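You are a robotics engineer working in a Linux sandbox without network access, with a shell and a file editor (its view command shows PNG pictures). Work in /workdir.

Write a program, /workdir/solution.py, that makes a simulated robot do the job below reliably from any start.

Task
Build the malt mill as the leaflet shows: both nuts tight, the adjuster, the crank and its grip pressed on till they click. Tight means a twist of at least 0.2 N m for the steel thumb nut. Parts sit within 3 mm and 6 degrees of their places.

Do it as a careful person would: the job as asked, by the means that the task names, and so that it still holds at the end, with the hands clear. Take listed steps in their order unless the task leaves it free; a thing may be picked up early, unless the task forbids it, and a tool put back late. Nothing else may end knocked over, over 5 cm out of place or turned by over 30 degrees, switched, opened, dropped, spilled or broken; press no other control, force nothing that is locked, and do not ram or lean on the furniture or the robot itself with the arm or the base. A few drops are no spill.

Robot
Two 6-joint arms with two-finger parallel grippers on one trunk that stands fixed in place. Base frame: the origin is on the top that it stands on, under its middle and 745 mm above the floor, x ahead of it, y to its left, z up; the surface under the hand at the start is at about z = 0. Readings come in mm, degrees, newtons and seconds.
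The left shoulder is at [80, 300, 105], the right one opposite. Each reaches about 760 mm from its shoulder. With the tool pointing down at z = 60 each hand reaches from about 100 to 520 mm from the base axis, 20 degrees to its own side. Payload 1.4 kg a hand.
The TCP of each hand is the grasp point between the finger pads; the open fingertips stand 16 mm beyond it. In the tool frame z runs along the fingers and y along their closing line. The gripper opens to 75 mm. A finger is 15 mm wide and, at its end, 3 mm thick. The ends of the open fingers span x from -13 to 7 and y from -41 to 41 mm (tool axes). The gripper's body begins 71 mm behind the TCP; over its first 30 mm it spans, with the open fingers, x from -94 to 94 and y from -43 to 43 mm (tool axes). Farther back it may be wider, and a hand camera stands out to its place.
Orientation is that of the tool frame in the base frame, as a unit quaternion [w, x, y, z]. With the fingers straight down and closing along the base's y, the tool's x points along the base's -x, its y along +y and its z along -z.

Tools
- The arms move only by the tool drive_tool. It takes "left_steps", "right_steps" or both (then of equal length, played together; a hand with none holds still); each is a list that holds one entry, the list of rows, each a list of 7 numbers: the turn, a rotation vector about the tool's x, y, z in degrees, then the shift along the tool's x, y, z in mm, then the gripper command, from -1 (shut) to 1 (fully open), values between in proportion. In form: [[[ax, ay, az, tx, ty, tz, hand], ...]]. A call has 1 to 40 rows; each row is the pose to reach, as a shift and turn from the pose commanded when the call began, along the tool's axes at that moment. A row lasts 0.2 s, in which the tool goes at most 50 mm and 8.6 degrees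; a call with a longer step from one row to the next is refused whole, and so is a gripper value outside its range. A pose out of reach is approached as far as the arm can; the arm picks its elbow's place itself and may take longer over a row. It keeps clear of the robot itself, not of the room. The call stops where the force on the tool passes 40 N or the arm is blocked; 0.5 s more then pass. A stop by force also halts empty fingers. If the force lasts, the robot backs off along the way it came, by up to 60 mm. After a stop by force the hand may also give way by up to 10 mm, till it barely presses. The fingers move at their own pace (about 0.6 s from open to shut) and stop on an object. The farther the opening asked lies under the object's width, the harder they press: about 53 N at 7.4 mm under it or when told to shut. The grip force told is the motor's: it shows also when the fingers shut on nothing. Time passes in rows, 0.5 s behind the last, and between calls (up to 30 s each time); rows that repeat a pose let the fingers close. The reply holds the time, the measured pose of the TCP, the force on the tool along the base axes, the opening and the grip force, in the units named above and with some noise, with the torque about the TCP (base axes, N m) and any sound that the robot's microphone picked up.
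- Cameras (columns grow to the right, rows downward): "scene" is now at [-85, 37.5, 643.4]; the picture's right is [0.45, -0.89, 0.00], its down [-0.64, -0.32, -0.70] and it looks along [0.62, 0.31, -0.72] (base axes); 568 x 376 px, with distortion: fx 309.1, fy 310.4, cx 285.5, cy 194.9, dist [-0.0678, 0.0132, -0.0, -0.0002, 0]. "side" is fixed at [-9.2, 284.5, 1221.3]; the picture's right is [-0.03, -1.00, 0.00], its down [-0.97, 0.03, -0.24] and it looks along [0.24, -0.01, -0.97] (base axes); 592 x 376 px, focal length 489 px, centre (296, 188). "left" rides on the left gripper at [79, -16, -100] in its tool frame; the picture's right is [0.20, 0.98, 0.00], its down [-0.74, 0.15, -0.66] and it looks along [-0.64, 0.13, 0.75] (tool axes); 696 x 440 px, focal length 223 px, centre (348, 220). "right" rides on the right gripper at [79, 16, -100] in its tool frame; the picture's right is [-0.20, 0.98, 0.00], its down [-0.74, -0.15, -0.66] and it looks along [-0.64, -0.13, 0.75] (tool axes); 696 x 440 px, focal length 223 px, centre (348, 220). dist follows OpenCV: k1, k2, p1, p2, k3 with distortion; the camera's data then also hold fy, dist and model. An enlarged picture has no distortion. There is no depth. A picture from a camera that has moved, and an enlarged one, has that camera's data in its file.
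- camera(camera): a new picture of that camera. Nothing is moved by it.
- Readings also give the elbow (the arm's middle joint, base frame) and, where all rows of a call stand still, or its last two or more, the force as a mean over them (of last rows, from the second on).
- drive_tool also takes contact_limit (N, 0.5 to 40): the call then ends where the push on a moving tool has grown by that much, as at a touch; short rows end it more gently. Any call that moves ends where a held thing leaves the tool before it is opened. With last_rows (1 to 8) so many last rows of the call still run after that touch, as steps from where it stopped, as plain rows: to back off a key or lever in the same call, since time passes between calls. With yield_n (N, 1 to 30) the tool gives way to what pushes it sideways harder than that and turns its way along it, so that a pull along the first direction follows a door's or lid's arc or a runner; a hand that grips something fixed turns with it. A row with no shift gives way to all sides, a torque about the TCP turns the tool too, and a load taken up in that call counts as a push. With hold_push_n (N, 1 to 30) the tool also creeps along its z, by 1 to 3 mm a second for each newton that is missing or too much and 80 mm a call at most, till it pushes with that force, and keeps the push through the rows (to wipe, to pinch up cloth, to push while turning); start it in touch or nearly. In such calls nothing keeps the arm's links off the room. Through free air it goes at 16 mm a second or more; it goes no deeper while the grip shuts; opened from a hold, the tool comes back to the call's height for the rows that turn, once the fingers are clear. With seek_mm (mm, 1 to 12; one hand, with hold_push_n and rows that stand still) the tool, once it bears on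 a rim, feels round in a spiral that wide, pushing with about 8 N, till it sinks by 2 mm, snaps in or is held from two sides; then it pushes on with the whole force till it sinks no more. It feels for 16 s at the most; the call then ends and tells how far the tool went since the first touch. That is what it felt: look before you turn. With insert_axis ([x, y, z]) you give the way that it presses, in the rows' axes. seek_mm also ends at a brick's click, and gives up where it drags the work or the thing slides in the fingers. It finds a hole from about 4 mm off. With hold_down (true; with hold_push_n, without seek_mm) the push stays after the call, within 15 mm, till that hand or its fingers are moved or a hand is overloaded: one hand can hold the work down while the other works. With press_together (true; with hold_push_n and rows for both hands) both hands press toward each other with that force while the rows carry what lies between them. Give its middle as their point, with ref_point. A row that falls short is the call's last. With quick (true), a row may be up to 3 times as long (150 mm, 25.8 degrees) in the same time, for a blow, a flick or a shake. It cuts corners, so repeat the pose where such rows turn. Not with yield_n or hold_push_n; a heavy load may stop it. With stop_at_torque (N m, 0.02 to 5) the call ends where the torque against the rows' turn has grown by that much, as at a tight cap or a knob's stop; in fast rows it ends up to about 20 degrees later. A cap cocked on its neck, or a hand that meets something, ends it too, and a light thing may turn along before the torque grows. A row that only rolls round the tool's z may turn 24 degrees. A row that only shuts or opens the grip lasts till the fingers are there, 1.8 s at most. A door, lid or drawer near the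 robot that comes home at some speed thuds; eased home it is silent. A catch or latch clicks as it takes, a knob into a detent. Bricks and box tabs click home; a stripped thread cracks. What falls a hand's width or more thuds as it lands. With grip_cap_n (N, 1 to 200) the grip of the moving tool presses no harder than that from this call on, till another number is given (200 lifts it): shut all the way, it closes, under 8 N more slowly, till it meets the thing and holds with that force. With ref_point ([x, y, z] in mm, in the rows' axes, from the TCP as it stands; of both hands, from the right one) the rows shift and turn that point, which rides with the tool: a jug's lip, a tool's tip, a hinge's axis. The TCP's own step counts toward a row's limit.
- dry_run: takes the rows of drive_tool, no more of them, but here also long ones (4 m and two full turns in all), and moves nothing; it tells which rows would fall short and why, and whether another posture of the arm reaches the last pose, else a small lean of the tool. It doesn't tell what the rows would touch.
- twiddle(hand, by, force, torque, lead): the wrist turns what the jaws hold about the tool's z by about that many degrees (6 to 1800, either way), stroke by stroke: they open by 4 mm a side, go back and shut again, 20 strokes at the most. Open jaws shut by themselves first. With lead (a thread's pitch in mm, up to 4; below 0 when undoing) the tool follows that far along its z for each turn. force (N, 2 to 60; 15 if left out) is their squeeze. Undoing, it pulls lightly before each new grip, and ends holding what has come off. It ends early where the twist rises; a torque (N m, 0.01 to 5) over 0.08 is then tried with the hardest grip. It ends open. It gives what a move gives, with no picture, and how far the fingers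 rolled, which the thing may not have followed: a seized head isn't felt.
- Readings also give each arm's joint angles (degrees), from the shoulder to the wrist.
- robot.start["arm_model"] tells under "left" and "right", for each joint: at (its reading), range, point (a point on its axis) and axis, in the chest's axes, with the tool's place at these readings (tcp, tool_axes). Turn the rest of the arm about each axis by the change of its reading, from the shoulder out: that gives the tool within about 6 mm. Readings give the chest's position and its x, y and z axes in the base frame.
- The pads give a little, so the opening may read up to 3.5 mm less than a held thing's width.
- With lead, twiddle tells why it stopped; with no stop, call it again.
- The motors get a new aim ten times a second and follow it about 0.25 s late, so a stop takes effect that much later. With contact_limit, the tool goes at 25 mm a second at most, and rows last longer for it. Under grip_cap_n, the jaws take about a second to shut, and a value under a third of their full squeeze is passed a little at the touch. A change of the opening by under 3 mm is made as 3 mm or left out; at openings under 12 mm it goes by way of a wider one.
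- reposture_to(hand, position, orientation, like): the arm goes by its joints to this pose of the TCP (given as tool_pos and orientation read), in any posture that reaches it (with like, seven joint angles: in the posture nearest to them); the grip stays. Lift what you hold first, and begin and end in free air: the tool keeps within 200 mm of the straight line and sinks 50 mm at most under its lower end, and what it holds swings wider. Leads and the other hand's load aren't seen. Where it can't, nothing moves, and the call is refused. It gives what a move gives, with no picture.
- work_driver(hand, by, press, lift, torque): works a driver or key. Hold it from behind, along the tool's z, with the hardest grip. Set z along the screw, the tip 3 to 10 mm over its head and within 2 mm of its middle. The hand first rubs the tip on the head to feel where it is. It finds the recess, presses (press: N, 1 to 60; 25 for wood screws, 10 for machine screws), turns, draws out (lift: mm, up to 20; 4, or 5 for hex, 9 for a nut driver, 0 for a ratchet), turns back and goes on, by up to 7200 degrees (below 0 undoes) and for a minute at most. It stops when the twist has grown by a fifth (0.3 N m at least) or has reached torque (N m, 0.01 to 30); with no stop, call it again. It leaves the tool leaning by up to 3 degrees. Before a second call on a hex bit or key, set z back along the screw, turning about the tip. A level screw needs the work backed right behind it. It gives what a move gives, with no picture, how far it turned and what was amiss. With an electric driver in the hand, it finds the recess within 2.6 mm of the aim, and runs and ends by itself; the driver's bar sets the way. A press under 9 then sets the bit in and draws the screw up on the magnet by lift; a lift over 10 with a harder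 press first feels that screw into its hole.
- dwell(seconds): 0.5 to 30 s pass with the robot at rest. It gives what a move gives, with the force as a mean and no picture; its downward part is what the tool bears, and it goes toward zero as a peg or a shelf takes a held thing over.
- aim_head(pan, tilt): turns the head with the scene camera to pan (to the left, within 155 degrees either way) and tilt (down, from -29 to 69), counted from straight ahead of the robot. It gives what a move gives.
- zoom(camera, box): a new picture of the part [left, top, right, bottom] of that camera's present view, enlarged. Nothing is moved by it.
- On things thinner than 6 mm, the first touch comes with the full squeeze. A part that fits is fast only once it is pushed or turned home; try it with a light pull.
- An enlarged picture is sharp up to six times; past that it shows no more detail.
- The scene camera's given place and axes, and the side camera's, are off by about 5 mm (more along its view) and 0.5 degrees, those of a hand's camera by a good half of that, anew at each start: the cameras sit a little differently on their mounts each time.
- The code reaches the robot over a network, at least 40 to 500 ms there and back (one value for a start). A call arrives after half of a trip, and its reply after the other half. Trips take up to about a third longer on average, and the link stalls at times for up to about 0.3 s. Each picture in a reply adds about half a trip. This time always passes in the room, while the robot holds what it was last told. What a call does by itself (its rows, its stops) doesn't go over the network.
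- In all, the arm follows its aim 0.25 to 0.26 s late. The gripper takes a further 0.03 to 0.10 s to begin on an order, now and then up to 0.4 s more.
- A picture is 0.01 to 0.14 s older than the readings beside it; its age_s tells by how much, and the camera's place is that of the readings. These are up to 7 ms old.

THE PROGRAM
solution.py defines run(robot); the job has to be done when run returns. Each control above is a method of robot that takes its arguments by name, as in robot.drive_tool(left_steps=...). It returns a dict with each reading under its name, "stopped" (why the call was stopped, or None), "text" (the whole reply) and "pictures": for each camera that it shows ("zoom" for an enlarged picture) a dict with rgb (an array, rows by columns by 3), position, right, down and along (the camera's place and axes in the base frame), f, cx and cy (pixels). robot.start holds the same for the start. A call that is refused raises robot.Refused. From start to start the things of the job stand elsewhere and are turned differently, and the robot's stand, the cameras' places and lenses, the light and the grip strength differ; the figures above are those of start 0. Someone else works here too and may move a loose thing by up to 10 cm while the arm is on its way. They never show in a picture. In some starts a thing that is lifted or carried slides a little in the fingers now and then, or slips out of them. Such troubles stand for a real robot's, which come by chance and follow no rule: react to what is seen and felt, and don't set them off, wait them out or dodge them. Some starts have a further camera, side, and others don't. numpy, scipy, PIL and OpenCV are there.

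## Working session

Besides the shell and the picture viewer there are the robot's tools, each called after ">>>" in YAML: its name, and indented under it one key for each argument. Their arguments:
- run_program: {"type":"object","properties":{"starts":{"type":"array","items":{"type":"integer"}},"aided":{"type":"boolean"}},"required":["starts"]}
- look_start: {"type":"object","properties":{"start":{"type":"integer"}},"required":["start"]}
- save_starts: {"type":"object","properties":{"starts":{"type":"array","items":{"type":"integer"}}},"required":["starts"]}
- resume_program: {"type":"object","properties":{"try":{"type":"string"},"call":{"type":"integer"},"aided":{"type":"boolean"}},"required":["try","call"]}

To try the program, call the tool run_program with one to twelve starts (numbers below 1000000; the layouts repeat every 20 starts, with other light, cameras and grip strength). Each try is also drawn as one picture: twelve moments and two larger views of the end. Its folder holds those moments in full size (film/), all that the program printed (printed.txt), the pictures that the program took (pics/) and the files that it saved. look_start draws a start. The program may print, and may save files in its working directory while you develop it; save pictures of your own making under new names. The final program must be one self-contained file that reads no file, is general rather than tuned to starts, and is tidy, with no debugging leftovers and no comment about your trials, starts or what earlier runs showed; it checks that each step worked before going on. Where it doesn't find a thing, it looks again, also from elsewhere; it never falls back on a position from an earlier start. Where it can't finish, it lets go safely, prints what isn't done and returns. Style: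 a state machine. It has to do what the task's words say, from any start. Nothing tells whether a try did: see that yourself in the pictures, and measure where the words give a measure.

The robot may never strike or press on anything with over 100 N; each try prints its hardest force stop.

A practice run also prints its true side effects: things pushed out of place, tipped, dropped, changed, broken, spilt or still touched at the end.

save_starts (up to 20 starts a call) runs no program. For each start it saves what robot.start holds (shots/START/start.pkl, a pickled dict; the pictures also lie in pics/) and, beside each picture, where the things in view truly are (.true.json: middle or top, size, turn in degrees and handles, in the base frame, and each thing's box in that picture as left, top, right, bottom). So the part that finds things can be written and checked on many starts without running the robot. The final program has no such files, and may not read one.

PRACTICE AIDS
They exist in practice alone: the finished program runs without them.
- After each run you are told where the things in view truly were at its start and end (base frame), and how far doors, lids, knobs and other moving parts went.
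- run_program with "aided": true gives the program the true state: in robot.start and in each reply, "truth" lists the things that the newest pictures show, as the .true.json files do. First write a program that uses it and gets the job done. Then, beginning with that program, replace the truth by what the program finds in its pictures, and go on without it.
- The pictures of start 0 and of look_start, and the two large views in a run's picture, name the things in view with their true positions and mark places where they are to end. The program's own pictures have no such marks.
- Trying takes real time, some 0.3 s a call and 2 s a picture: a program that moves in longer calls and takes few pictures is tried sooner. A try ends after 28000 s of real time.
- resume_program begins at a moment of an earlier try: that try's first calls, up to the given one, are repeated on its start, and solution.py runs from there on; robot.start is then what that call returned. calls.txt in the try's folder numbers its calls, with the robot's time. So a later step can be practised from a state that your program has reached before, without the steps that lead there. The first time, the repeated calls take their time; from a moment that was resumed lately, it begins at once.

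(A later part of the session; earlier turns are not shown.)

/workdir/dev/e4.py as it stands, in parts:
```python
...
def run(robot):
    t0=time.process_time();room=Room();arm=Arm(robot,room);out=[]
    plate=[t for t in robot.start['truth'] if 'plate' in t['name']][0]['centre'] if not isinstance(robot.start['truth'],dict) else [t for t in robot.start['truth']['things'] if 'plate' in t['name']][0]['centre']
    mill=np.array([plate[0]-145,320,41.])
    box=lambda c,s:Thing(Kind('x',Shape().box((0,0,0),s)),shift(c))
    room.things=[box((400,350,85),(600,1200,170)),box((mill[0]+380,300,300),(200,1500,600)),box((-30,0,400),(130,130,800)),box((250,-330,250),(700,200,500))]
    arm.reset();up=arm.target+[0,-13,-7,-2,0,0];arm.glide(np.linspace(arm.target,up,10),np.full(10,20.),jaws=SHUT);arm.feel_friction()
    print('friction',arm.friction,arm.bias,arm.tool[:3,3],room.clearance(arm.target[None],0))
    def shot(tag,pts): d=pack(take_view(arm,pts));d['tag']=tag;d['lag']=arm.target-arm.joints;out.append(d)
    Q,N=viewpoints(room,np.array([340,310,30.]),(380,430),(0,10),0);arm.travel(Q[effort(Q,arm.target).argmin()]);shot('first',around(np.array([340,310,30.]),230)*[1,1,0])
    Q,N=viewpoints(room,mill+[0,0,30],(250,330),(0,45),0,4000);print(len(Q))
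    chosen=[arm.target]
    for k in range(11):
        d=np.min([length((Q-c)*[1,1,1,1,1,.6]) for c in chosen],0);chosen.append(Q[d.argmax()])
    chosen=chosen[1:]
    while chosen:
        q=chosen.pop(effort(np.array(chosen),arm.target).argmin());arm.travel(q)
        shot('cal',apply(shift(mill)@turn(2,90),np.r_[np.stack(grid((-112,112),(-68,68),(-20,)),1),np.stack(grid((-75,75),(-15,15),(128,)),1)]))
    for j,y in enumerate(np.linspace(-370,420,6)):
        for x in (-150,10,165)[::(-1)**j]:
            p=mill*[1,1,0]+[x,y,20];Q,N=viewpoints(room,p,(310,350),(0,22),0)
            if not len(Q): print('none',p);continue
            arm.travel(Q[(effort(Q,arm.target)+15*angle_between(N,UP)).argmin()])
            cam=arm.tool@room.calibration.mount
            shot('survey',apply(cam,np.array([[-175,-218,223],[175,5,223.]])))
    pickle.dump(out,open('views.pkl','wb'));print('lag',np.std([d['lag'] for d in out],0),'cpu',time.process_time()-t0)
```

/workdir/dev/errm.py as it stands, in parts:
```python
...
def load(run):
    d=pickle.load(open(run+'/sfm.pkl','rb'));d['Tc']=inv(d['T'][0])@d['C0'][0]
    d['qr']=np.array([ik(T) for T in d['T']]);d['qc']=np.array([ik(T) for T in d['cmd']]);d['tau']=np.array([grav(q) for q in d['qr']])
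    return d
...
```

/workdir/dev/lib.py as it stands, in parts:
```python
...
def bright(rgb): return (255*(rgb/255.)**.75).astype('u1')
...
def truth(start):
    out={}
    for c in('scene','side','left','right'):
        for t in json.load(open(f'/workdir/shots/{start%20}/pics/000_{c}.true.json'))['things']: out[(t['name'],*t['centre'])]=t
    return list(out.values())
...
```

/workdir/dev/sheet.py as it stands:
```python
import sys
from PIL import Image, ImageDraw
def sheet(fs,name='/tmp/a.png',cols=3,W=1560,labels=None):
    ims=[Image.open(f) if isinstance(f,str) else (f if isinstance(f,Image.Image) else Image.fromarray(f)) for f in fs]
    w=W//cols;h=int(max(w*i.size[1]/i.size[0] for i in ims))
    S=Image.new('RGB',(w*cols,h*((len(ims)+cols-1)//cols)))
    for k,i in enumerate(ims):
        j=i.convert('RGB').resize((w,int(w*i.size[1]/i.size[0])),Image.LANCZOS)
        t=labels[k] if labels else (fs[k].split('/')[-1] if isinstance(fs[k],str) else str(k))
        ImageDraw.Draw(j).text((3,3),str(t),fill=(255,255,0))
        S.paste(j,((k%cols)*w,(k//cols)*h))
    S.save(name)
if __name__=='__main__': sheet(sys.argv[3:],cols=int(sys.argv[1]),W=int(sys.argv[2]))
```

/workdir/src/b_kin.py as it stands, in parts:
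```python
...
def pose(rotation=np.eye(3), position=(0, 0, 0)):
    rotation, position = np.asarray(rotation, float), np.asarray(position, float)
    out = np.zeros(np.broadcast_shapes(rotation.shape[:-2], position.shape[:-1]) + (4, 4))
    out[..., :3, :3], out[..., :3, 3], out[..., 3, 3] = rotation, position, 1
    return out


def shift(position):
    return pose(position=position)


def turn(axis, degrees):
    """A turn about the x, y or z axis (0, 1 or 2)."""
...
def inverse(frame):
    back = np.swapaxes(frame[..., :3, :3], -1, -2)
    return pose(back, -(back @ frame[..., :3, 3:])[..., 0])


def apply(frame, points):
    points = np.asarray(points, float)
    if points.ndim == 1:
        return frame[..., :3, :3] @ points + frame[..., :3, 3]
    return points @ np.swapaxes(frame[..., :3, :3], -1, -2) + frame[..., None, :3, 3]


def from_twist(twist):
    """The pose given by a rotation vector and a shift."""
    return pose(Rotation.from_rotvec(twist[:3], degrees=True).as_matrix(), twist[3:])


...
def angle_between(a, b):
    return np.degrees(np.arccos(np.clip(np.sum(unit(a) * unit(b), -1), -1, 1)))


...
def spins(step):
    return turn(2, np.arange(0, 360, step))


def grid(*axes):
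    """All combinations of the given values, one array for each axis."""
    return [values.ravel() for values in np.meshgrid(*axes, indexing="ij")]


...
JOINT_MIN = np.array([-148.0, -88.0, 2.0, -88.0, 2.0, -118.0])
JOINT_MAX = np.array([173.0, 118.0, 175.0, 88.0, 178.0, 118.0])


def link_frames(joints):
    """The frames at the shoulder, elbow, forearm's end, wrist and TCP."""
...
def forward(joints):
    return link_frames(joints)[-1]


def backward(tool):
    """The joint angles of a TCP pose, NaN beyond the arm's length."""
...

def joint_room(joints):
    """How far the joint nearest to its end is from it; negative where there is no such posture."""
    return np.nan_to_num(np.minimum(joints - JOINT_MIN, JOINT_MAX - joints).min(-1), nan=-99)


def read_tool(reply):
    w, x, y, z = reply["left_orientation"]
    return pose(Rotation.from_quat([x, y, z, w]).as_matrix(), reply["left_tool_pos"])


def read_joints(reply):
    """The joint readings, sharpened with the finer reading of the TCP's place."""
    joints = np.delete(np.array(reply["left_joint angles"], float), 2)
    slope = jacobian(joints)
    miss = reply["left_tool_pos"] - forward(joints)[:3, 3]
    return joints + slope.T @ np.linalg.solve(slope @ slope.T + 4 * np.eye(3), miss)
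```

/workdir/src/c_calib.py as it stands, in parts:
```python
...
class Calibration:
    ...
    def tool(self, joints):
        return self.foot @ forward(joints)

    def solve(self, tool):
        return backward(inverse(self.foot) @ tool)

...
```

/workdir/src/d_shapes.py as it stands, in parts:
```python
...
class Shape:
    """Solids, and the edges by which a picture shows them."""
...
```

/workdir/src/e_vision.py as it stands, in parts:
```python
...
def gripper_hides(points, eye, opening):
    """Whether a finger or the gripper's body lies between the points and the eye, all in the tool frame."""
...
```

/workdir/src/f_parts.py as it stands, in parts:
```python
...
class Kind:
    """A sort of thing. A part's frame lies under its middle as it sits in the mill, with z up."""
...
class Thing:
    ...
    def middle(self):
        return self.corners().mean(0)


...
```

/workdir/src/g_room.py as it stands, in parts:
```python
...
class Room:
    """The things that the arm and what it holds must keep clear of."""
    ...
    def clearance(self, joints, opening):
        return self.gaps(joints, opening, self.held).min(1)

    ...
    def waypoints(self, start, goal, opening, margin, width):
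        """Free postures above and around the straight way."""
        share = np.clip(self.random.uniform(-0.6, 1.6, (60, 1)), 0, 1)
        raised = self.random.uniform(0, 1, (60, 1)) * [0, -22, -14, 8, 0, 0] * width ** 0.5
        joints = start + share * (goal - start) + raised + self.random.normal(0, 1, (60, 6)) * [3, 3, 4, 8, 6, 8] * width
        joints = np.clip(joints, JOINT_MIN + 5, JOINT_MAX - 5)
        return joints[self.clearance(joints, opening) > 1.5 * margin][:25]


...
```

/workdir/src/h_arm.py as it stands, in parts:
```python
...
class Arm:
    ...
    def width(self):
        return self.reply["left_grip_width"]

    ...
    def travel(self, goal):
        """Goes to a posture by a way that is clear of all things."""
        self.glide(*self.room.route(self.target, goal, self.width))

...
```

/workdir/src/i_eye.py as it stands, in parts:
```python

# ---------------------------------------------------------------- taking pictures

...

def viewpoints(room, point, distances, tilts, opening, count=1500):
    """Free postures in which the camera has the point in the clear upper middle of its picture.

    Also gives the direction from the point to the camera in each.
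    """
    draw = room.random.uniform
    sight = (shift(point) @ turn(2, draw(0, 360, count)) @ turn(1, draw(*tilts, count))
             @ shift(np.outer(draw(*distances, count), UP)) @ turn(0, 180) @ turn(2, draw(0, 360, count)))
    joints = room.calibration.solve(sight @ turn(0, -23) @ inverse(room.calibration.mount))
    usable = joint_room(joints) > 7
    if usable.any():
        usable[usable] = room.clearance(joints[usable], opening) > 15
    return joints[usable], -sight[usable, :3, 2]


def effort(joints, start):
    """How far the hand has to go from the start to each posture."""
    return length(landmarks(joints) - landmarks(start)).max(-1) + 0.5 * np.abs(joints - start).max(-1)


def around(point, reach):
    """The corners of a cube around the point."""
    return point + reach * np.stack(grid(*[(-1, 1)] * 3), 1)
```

>>> run_program:
  starts: [3]
  aided: true

```text
start 3: the program crashed; ended at 8 s after 4 calls; force stops 0; side effects: none; picture: runs/010_start3/film.png
truly, at the start (base frame, mm): bronze bush middle [241.0, 516.0, 20.0], turned -69.0 degrees; bronze bush middle [332.0, 481.0, 20.0], turned -114.0 degrees; bronze bush middle [391.0, 474.0, 20.0], turned 29.0 degrees; bronze bush middle [390.0, 685.0, 20.0], turned 36.0 degrees; long drive roller middle [393.0, 425.0, 32.0], turned 141.0 degrees; short idler roller middle [478.0, 673.0, 28.0], turned 100.0 degrees; white thrust ring middle [343.0, 763.0, 5.0], turned -33.0 degrees; black spacer tube middle [470.0, 150.0, 59.0], turned -90.0 degrees; white thrust ring middle [213.0, 461.0, 17.0], turned 104.0 degrees; black spacer tube middle [470.0, 80.0, 59.0], turned -90.0 degrees; red end plate middle [460.0, 320.0, 27.0], turned -90.0 degrees; steel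 thumb nut middle [292.0, 182.0, 20.0], turned 106.0 degrees; steel thumb nut middle [294.0, 105.0, 20.0], turned 3.0 degrees; yellow gap adjuster middle [287.0, 50.0, 20.0], turned 76.0 degrees; green crank middle [380.0, 35.0, 46.0], turned -25.0 degrees; wooden crank grip middle [444.0, -36.0, 23.0], turned -120.0 degrees
truly, at the end (base frame, mm): bronze bush middle [241.0, 516.0, 20.0], turned -69.0 degrees; bronze bush middle [332.0, 481.0, 20.0], turned -114.0 degrees; bronze bush middle [391.0, 474.0, 20.0], turned 29.0 degrees; bronze bush middle [390.0, 685.0, 20.0], turned 36.0 degrees; long drive roller middle [393.0, 425.0, 32.0], turned 141.0 degrees; short idler roller middle [478.0, 673.0, 28.0], turned 100.0 degrees; white thrust ring middle [343.0, 763.0, 5.0], turned -33.0 degrees; black spacer tube middle [470.0, 150.0, 59.0], turned -90.0 degrees; white thrust ring middle [213.0, 461.0, 17.0], turned 104.0 degrees; black spacer tube middle [470.0, 80.0, 59.0], turned -90.0 degrees; red end plate middle [460.0, 320.0, 27.0], turned -90.0 degrees; steel thumb nut middle [292.0, 182.0, 20.0], turned 106.0 degrees; steel thumb nut middle [294.0, 105.0, 20.0], turned 3.0 degrees; yellow gap adjuster middle [287.0, 50.0, 20.0], turned 76.0 degrees; green crank middle [380.0, 35.0, 46.0], turned -25.0 degrees; wooden crank grip middle [444.0, -36.0, 23.0], turned -120.0 degrees
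friction [0.14 0.12 0.02 0.11 0.17 0.08] [-0.02 -0.06  0.07 -0.01 -0.03  0.  ] [169.62 556.47 212.54] [26.72]
Traceback (most recent call last):
  File "solution.py", line 12, in run
    Q,N=viewpoints(room,np.array([340,310,30.]),(380,430),(0,10),0);arm.travel(Q[effort(Q,arm.target).argmin()]);shot('first',around(np.array([340,310,30.]),230)*[1,1,0])
                                                                                 ~~~~~~~~~~~~~~~~~~~~~~~~~~~^^
ValueError: attempt to get argmin of an empty sequence
```

```bash
cd /workdir && cat > /tmp/s.py <<'E'
import sys;sys.path.insert(0,'/workdir/dev')
from lib import *
room=Room();mill=np.array([315,320,41.])
box=lambda c,s:Thing(Kind('x',Shape().box((0,0,0),s)),shift(c))
room.things=[box((400,350,85),(600,1200,170)),box((mill[0]+380,300,300),(200,1500,600)),box((-30,0,400),(130,130,800)),box((250,-330,250),(700,200,500))]
for p in [(340,310,30),(165,320,20),(325,320,20),(480,320,20),(165,-50,20),(480,-50,20),(480,740,20),(165,740,20),(165,580,20)]:
  o=[]
  for d,t in[((380,430),(0,10)),((380,430),(10,25)),((310,350),(0,22)),((310,350),(22,35))]:
    Q,N=viewpoints(room,np.array(p,float),d,t,0);o.append((len(Q),int(angle_between(N,UP).min()) if len(Q) else -1))
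  print(p,o)
E
python3 /tmp/s.py
```

```text
(340, 310, 30) [(0, -1), (0, -1), (5, 14), (27, 22)]
(165, 320, 20) [(0, -1), (0, -1), (0, -1), (0, -1)]
(325, 320, 20) [(0, -1), (0, -1), (1, 21), (7, 22)]
(480, 320, 20) [(0, -1), (9, 17), (27, 6), (77, 22)]
(165, -50, 20) [(0, -1), (4, 16), (32, 2), (21, 22)]
(480, -50, 20) [(0, -1), (6, 17), (16, 12), (41, 22)]
(480, 740, 20) [(0, -1), (2, 23), (2, 21), (18, 24)]
(165, 740, 20) [(0, -1), (9, 13), (22, 9), (86, 22)]
(165, 580, 20) [(0, -1), (0, -1), (19, 5), (35, 22)]
```

```bash
cd /workdir && python3 - <<'E'
s=open('/workdir/src/i_eye.py').read()
a=s.index('def viewpoints');b=s.index('def effort')
s=s[:a]+'''def share_in_view(calibration, tools, points, opening):
    """The share of the points that the camera has in its picture, past the gripper, in each pose of the tool."""
    in_tool = apply(inverse(tools), points)
    local = apply(inverse(calibration.mount), in_tool)
    inside = np.all(np.abs(local[..., :2]) * FOCAL < local[..., 2:] * (PICTURE / 2 - 6), -1)
    hidden = gripper_hides(in_tool.reshape(-1, 3), calibration.mount[:3, 3], opening).reshape(inside.shape)
    return (inside & ~hidden).mean(1)


def viewpoints(room, points, distances, tilts, opening, count=3000):
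    """Free postures in which the camera sees the points, and the direction from them to the camera in each."""
    def draw(low, high):
        return room.random.uniform(low, high, count)

    sight = (shift(points.mean(0)) @ turn(2, draw(0, 360)) @ turn(1, draw(*tilts))
             @ shift(np.outer(draw(*distances), UP)) @ turn(0, 180) @ turn(2, draw(0, 360)))
    tools = sight @ turn(0, draw(-32, 15)) @ turn(1, draw(-42, 42)) @ inverse(room.calibration.mount)
    joints = room.calibration.solve(tools)
    usable = np.flatnonzero(joint_room(joints) > 7)
    if len(usable):
        seen = share_in_view(room.calibration, tools[usable], points, opening)
        usable = usable[seen >= min(np.quantile(seen, 0.7), 0.95)][:300]
        usable = usable[room.clearance(joints[usable], opening) > 15]
    return joints[usable], -sight[usable, :3, 2]


def patch(middle, reach):
    """Points that cover a level disc around the middle."""
    return middle + np.concatenate([apply(spins(30), [reach, 0, 0]), apply(spins(60), [reach / 2, 0, 0])])


'''+s[b:]
open('/workdir/src/i_eye.py','w').write(s)
E
cat > /tmp/s.py <<'E'
import sys;sys.path.insert(0,'/workdir/dev')
from lib import *
room=Room();mill=np.array([315,320,41.])
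box=lambda c,s:Thing(Kind('x',Shape().box((0,0,0),s)),shift(c))
room.things=[box((400,350,85),(600,1200,170)),box((mill[0]+380,300,300),(200,1500,600)),box((-30,0,400),(130,130,800)),box((250,-330,250),(700,200,500))]
for p in [(340,310,30),(165,320,20),(165,160,20),(325,320,20),(480,320,20),(165,-50,20),(480,-50,20),(480,740,20),(165,740,20),(165,580,20)]:
  o=[];t0=time.time()
  for d,t in[((380,430),(0,10)),((380,430),(10,25)),((290,350),(0,22)),((290,350),(22,35))]:
    P=patch(np.array(p,float),110);Q,N=viewpoints(room,P,d,t,0);o.append((len(Q),int(angle_between(N,UP).min()),share_in_view(room.calibration,forward(Q),P,0).mean().round(2).item()) if len(Q) else 0)
  print(p,o,time.time()-t0)
E
python3 /tmp/s.py
```

```text
(340, 310, 30) [(56, 0, 1.0), (71, 10, 1.0), (136, 0, 0.95), (58, 22, 0.98)] 0.06356620788574219
(165, 320, 20) [(1, 6, 1.0), (10, 13, 1.0), (9, 10, 0.99), (8, 23, 1.0)] 0.028722047805786133
(165, 160, 20) [(29, 0, 1.0), (16, 10, 1.0), (53, 0, 0.98), (18, 22, 0.98)] 0.041463613510131836
(325, 320, 20) [(60, 0, 1.0), (54, 10, 1.0), (133, 0, 0.95), (58, 22, 0.99)] 0.0643320083618164
(480, 320, 20) [(42, 0, 1.0), (60, 10, 1.0), (70, 0, 0.95), (54, 22, 0.98)] 0.05702710151672363
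(165, -50, 20) [(53, 0, 1.0), (43, 10, 1.0), (65, 0, 0.95), (20, 22, 0.98)] 0.06467127799987793
(480, -50, 20) [(2, 9, 1.0), (10, 12, 1.0), (20, 4, 0.99), (46, 22, 0.96)] 0.030914783477783203
(480, 740, 20) [0, (18, 13, 1.0), (3, 11, 0.94), (30, 22, 0.95)] 0.022516965866088867
(165, 740, 20) [(37, 0, 1.0), (54, 10, 1.0), (62, 0, 0.95), (96, 22, 0.95)] 0.04600834846496582
(165, 580, 20) [(52, 0, 1.0), (88, 10, 1.0), (124, 0, 0.96), (85, 22, 0.98)] 0.06027030944824219
```

```bash
cd /workdir && python3 - <<'E'
s=open('dev/e4.py').read()
s=s.replace("Q,N=viewpoints(room,np.array([340,310,30.]),(380,430),(0,10),0);arm.travel(Q[effort(Q,arm.target).argmin()]);shot('first',around(np.array([340,310,30.]),230)*[1,1,0])",
"P=patch(np.array([340,310,30.]),200);Q,N=viewpoints(room,P,(380,430),(0,12),0);arm.travel(Q[effort(Q,arm.target).argmin()]);shot('first',P)")
s=s.replace("Q,N=viewpoints(room,mill+[0,0,30],(250,330),(0,45),0,4000);print(len(Q))","M=apply(shift(mill)@turn(2,90),np.r_[np.stack(grid((-112,0,112),(-68,68),(-20,)),1),np.stack(grid((-75,75),(-15,15),(128,)),1)]);Q,N=viewpoints(room,M,(240,320),(0,45),0,8000);print(len(Q))")
s=s.replace("shot('cal',apply(shift(mill)@turn(2,90),np.r_[np.stack(grid((-112,112),(-68,68),(-20,)),1),np.stack(grid((-75,75),(-15,15),(128,)),1)]))","shot('cal',M)")
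s=s.replace("Q,N=viewpoints(room,p,(310,350),(0,22),0)","P=patch(p,125);Q,N=viewpoints(room,P,(290,350),(0,22),0,5000)")
s=s.replace("""            cam=arm.tool@room.calibration.mount
            shot('survey',apply(cam,np.array([[-175,-218,223],[175,5,223.]])))""","            shot('survey',P)")
s=s.replace("d['tag']=tag;","d['tag']=tag;d['err']=arm.aim-arm.reading;d['ways']=arm.ways;")
open('dev/e4.py','w').write(s)
E
cp dev/e4.py solution.py
```

```text
(no output)
```

>>> run_program:
  starts: [3]
  aided: true

```text
start 3: the program crashed; ended at 25 s after 12 calls; force stops 0; side effects: none; picture: runs/011_start3/film.png
truly, at the start (base frame, mm): bronze bush middle [241.0, 516.0, 20.0], turned -69.0 degrees; bronze bush middle [332.0, 481.0, 20.0], turned -114.0 degrees; bronze bush middle [391.0, 474.0, 20.0], turned 29.0 degrees; bronze bush middle [390.0, 685.0, 20.0], turned 36.0 degrees; long drive roller middle [393.0, 425.0, 32.0], turned 141.0 degrees; short idler roller middle [478.0, 673.0, 28.0], turned 100.0 degrees; white thrust ring middle [343.0, 763.0, 5.0], turned -33.0 degrees; black spacer tube middle [470.0, 150.0, 59.0], turned -90.0 degrees; white thrust ring middle [213.0, 461.0, 17.0], turned 104.0 degrees; black spacer tube middle [470.0, 80.0, 59.0], turned -90.0 degrees; red end plate middle [460.0, 320.0, 27.0], turned -90.0 degrees; steel thumb nut middle [292.0, 182.0, 20.0], turned 106.0 degrees; steel thumb nut middle [294.0, 105.0, 20.0], turned 3.0 degrees; yellow gap adjuster middle [287.0, 50.0, 20.0], turned 76.0 degrees; green crank middle [380.0, 35.0, 46.0], turned -25.0 degrees; wooden crank grip middle [444.0, -36.0, 23.0], turned -120.0 degrees
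truly, at the end (base frame, mm): bronze bush middle [241.0, 516.0, 20.0], turned -69.0 degrees; bronze bush middle [332.0, 481.0, 20.0], turned -114.0 degrees; bronze bush middle [391.0, 474.0, 20.0], turned 29.0 degrees; bronze bush middle [390.0, 685.0, 20.0], turned 36.0 degrees; long drive roller middle [393.0, 425.0, 32.0], turned 141.0 degrees; short idler roller middle [478.0, 673.0, 28.0], turned 100.0 degrees; white thrust ring middle [343.0, 763.0, 5.0], turned -33.0 degrees; black spacer tube middle [470.0, 150.0, 59.0], turned -90.0 degrees; white thrust ring middle [213.0, 461.0, 17.0], turned 104.0 degrees; black spacer tube middle [470.0, 80.0, 59.0], turned -90.0 degrees; red end plate middle [460.0, 320.0, 27.0], turned -90.0 degrees; steel thumb nut middle [292.0, 182.0, 20.0], turned 106.0 degrees; steel thumb nut middle [294.0, 105.0, 20.0], turned 3.0 degrees; yellow gap adjuster middle [287.0, 50.0, 20.0], turned 76.0 degrees; green crank middle [380.0, 35.0, 46.0], turned -25.0 degrees; wooden crank grip middle [444.0, -36.0, 23.0], turned -120.0 degrees
friction [0.   0.22 0.05 0.17 0.01 0.17] [ 0.01 -0.15  0.06  0.03 -0.01  0.1 ] [169.33 556.79 211.26] [26.72]
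235
Traceback (most recent call last):
  File "solution.py", line 19, in run
    q=chosen.pop(effort(np.array(chosen),arm.target).argmin());arm.travel(q)
                                                               ~~~~~~~~~~^^^
  File "/workdir/src/h_arm.py", line 90, in travel
    self.glide(*self.room.route(self.target, goal, self.width))
                ~~~~~~~~~~~~~~~^^^^^^^^^^^^^^^^^^^^^^^^^^^^^^^
  File "/workdir/src/g_room.py", line 105, in route
    raise Trouble("no free way for the arm")
lib.Trouble: no free way for the arm
```

```bash
cd /workdir; cat > /tmp/s.py <<'E'
import sys;sys.path.insert(0,'/workdir/dev')
from lib import *
D=pickle.load(open(sorted(glob.glob('runs/*/views.pkl'))[-1],'rb'))
sheet([bright(d['rgb']) for d in D],cols=5,W=2000,labels=[f"{i} {d['tag']} {d['f']/223:.1f}" for i,d in enumerate(D)])
print(np.array([d['err']*d['ways'] for d in D]).mean(0),np.array([d['err']*d['ways'] for d in D]).std(0))
E
python3 /tmp/s.py
```

```text
Traceback (most recent call last):
  File "/tmp/s.py", line 3, in <module>
    D=pickle.load(open(sorted(glob.glob('runs/*/views.pkl'))[-1],'rb'))
                       ~~~~~~~~~~~~~~~~~~~~~~~~~~~~~~~~~~~~~^^^^
IndexError: list index out of range
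```

View /tmp/a.png

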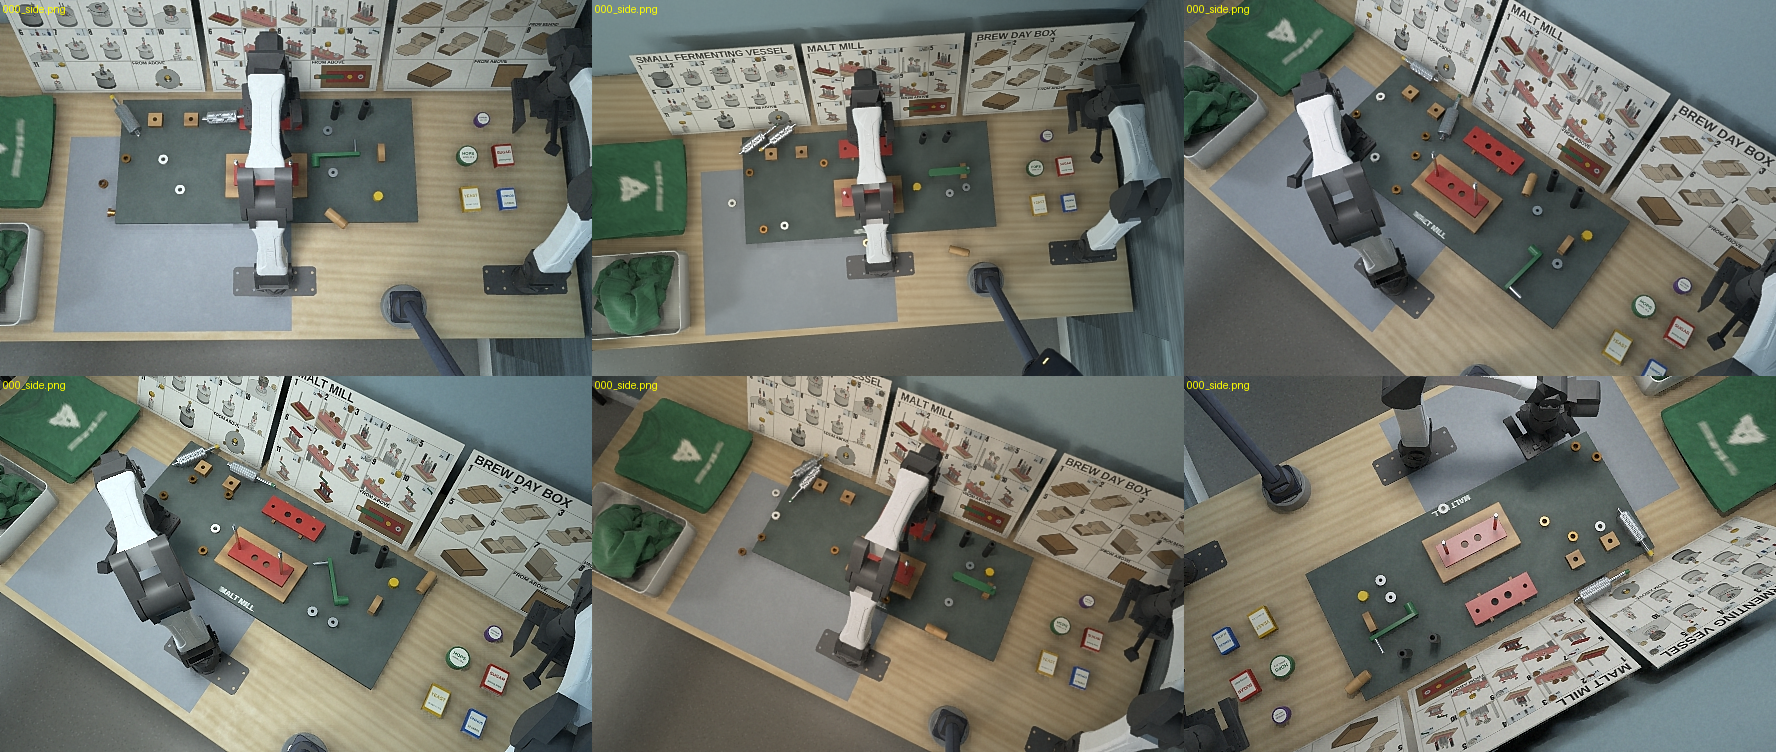

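```bash
cd /workdir && cat > dev/fake.py <<'E'
from lib import *
class Fake:
    class Refused(Exception): pass
    def __init__(s,start):
        s.start=pickle.load(open(f'/workdir/shots/{start}/start.pkl','rb'));s.start['truth']=truth(start);s.T=forward(read_joints(s.start));s.g=75;s.calls=0;s.rows=0;s.path=[]
    def rep(s):
        q=backward(s.T);s.calls+=1;assert joint_room(q)>-.01,q
        return {'stopped':None,'text':'','left_tool_pos':s.T[:3,3].tolist(),'left_joint angles':np.insert(q,2,0).tolist(),'left_grip_width':s.g}
    def reposture_to(s,hand,position,orientation):
        s.T=pose(Rotation.from_quat(np.roll(orientation,-1)).as_matrix(),position);return s.rep()
    def drive_tool(s,left_steps):
        R=np.array(left_steps[0]);assert len(R)<=40;d=np.diff(R,axis=0,prepend=np.zeros((1,7)));s.rows+=len(R)
        s.T=s.T@from_twist(R[-1,:6]);s.g=(R[-1,6]+1)*37.5;return s.rep()
    def zoom(s,camera,box):
        k=696/(box[2]-box[0]);return {'pictures':{'zoom':dict(rgb=np.zeros((440,696,3),'u1'),f=223.1*k,cx=(348-box[0])*k,cy=(220-box[1])*k)}}
E
python3 - <<'E'
s=open('/workdir/src/b_kin.py').read()
s=s.replace('''def joint_room(joints):
    """How far the joint nearest to its end is from it; negative where there is no such posture."""
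    return np.nan_to_num(np.minimum(joints - JOINT_MIN, JOINT_MAX - joints).min(-1), nan=-99)''','''def joint_room(joints):
    """How far the joint nearest to the end of its working range is from it; negative beyond."""
    return np.nan_to_num(np.minimum(joints - WORK_MIN, WORK_MAX - joints).min(-1), nan=-99)''')
s=s.replace('''JOINT_MAX = np.array([173.0, 118.0, 175.0, 88.0, 178.0, 118.0])
''','''JOINT_MAX = np.array([173.0, 118.0, 175.0, 88.0, 178.0, 118.0])
WORK_MIN = np.maximum(JOINT_MIN, [-110, -55, 22, -88, 10, -118])
WORK_MAX = np.minimum(JOINT_MAX, [105, 118, 175, 88, 170, 118])
''')
open('/workdir/src/b_kin.py','w').write(s)
s=open('/workdir/src/g_room.py').read()
s=s.replace("np.clip(joints, JOINT_MIN + 5, JOINT_MAX - 5)","np.clip(joints, WORK_MIN + 5, WORK_MAX - 5)")
open('/workdir/src/g_room.py','w').write(s)
E
sed -i 's/assert joint_room(q)>-.01,q/assert (q>JOINT_MIN).all() and (q<JOINT_MAX).all(),q/' dev/fake.py
cat > /tmp/s.py <<'E'
import sys;sys.path.insert(0,'/workdir/dev')
from fake import *
import e4;os.chdir('/tmp')
for s in(3,0,12,2):
    r=Fake(s)
    try: e4.run(r);print(r.calls,r.rows)
    except Trouble as e:
        tb=e.__traceback__
        while tb.tb_next: tb=tb.tb_next
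        L=tb.tb_frame.f_locals;print('FAIL',L['start'],L['goal'],L['ends'],len(L['nodes']),len(L['checked']))
E
python3 /tmp/s.py
```

```text
friction [0. 0. 0. 0. 0. 0.] [-0.  0. -0.  0.  0. -0.] [169.44 556.57 213.23] [26.69]
235
lag [0.1 0.  0.  0.  0.  0. ] cpu 0.9807594660000001
34 421
friction [0. 0. 0. 0. 0. 0.] [-0. -0.  0.  0.  0. -0.] [409.74 295.81 230.38] [40.]
235
lag [0.1 0.  0.  0.  0.  0. ] cpu 0.9541719579999999
34 392
friction [0. 0. 0. 0. 0. 0.] [ 0.  0. -0.  0.  0.  0.] [413.42 295.98 226.7 ] [39.5]
154
lag [0.1 0.  0.  0.  0.  0. ] cpu 0.8943694079999998
34 409
friction [0. 0. 0. 0. 0. 0.] [0. 0. 0. 0. 0. 0.] [196.97 642.33 228.16] [40.]
235
lag [0.1 0.  0.  0.  0.  0. ] cpu 0.9579269360000002
34 422
```

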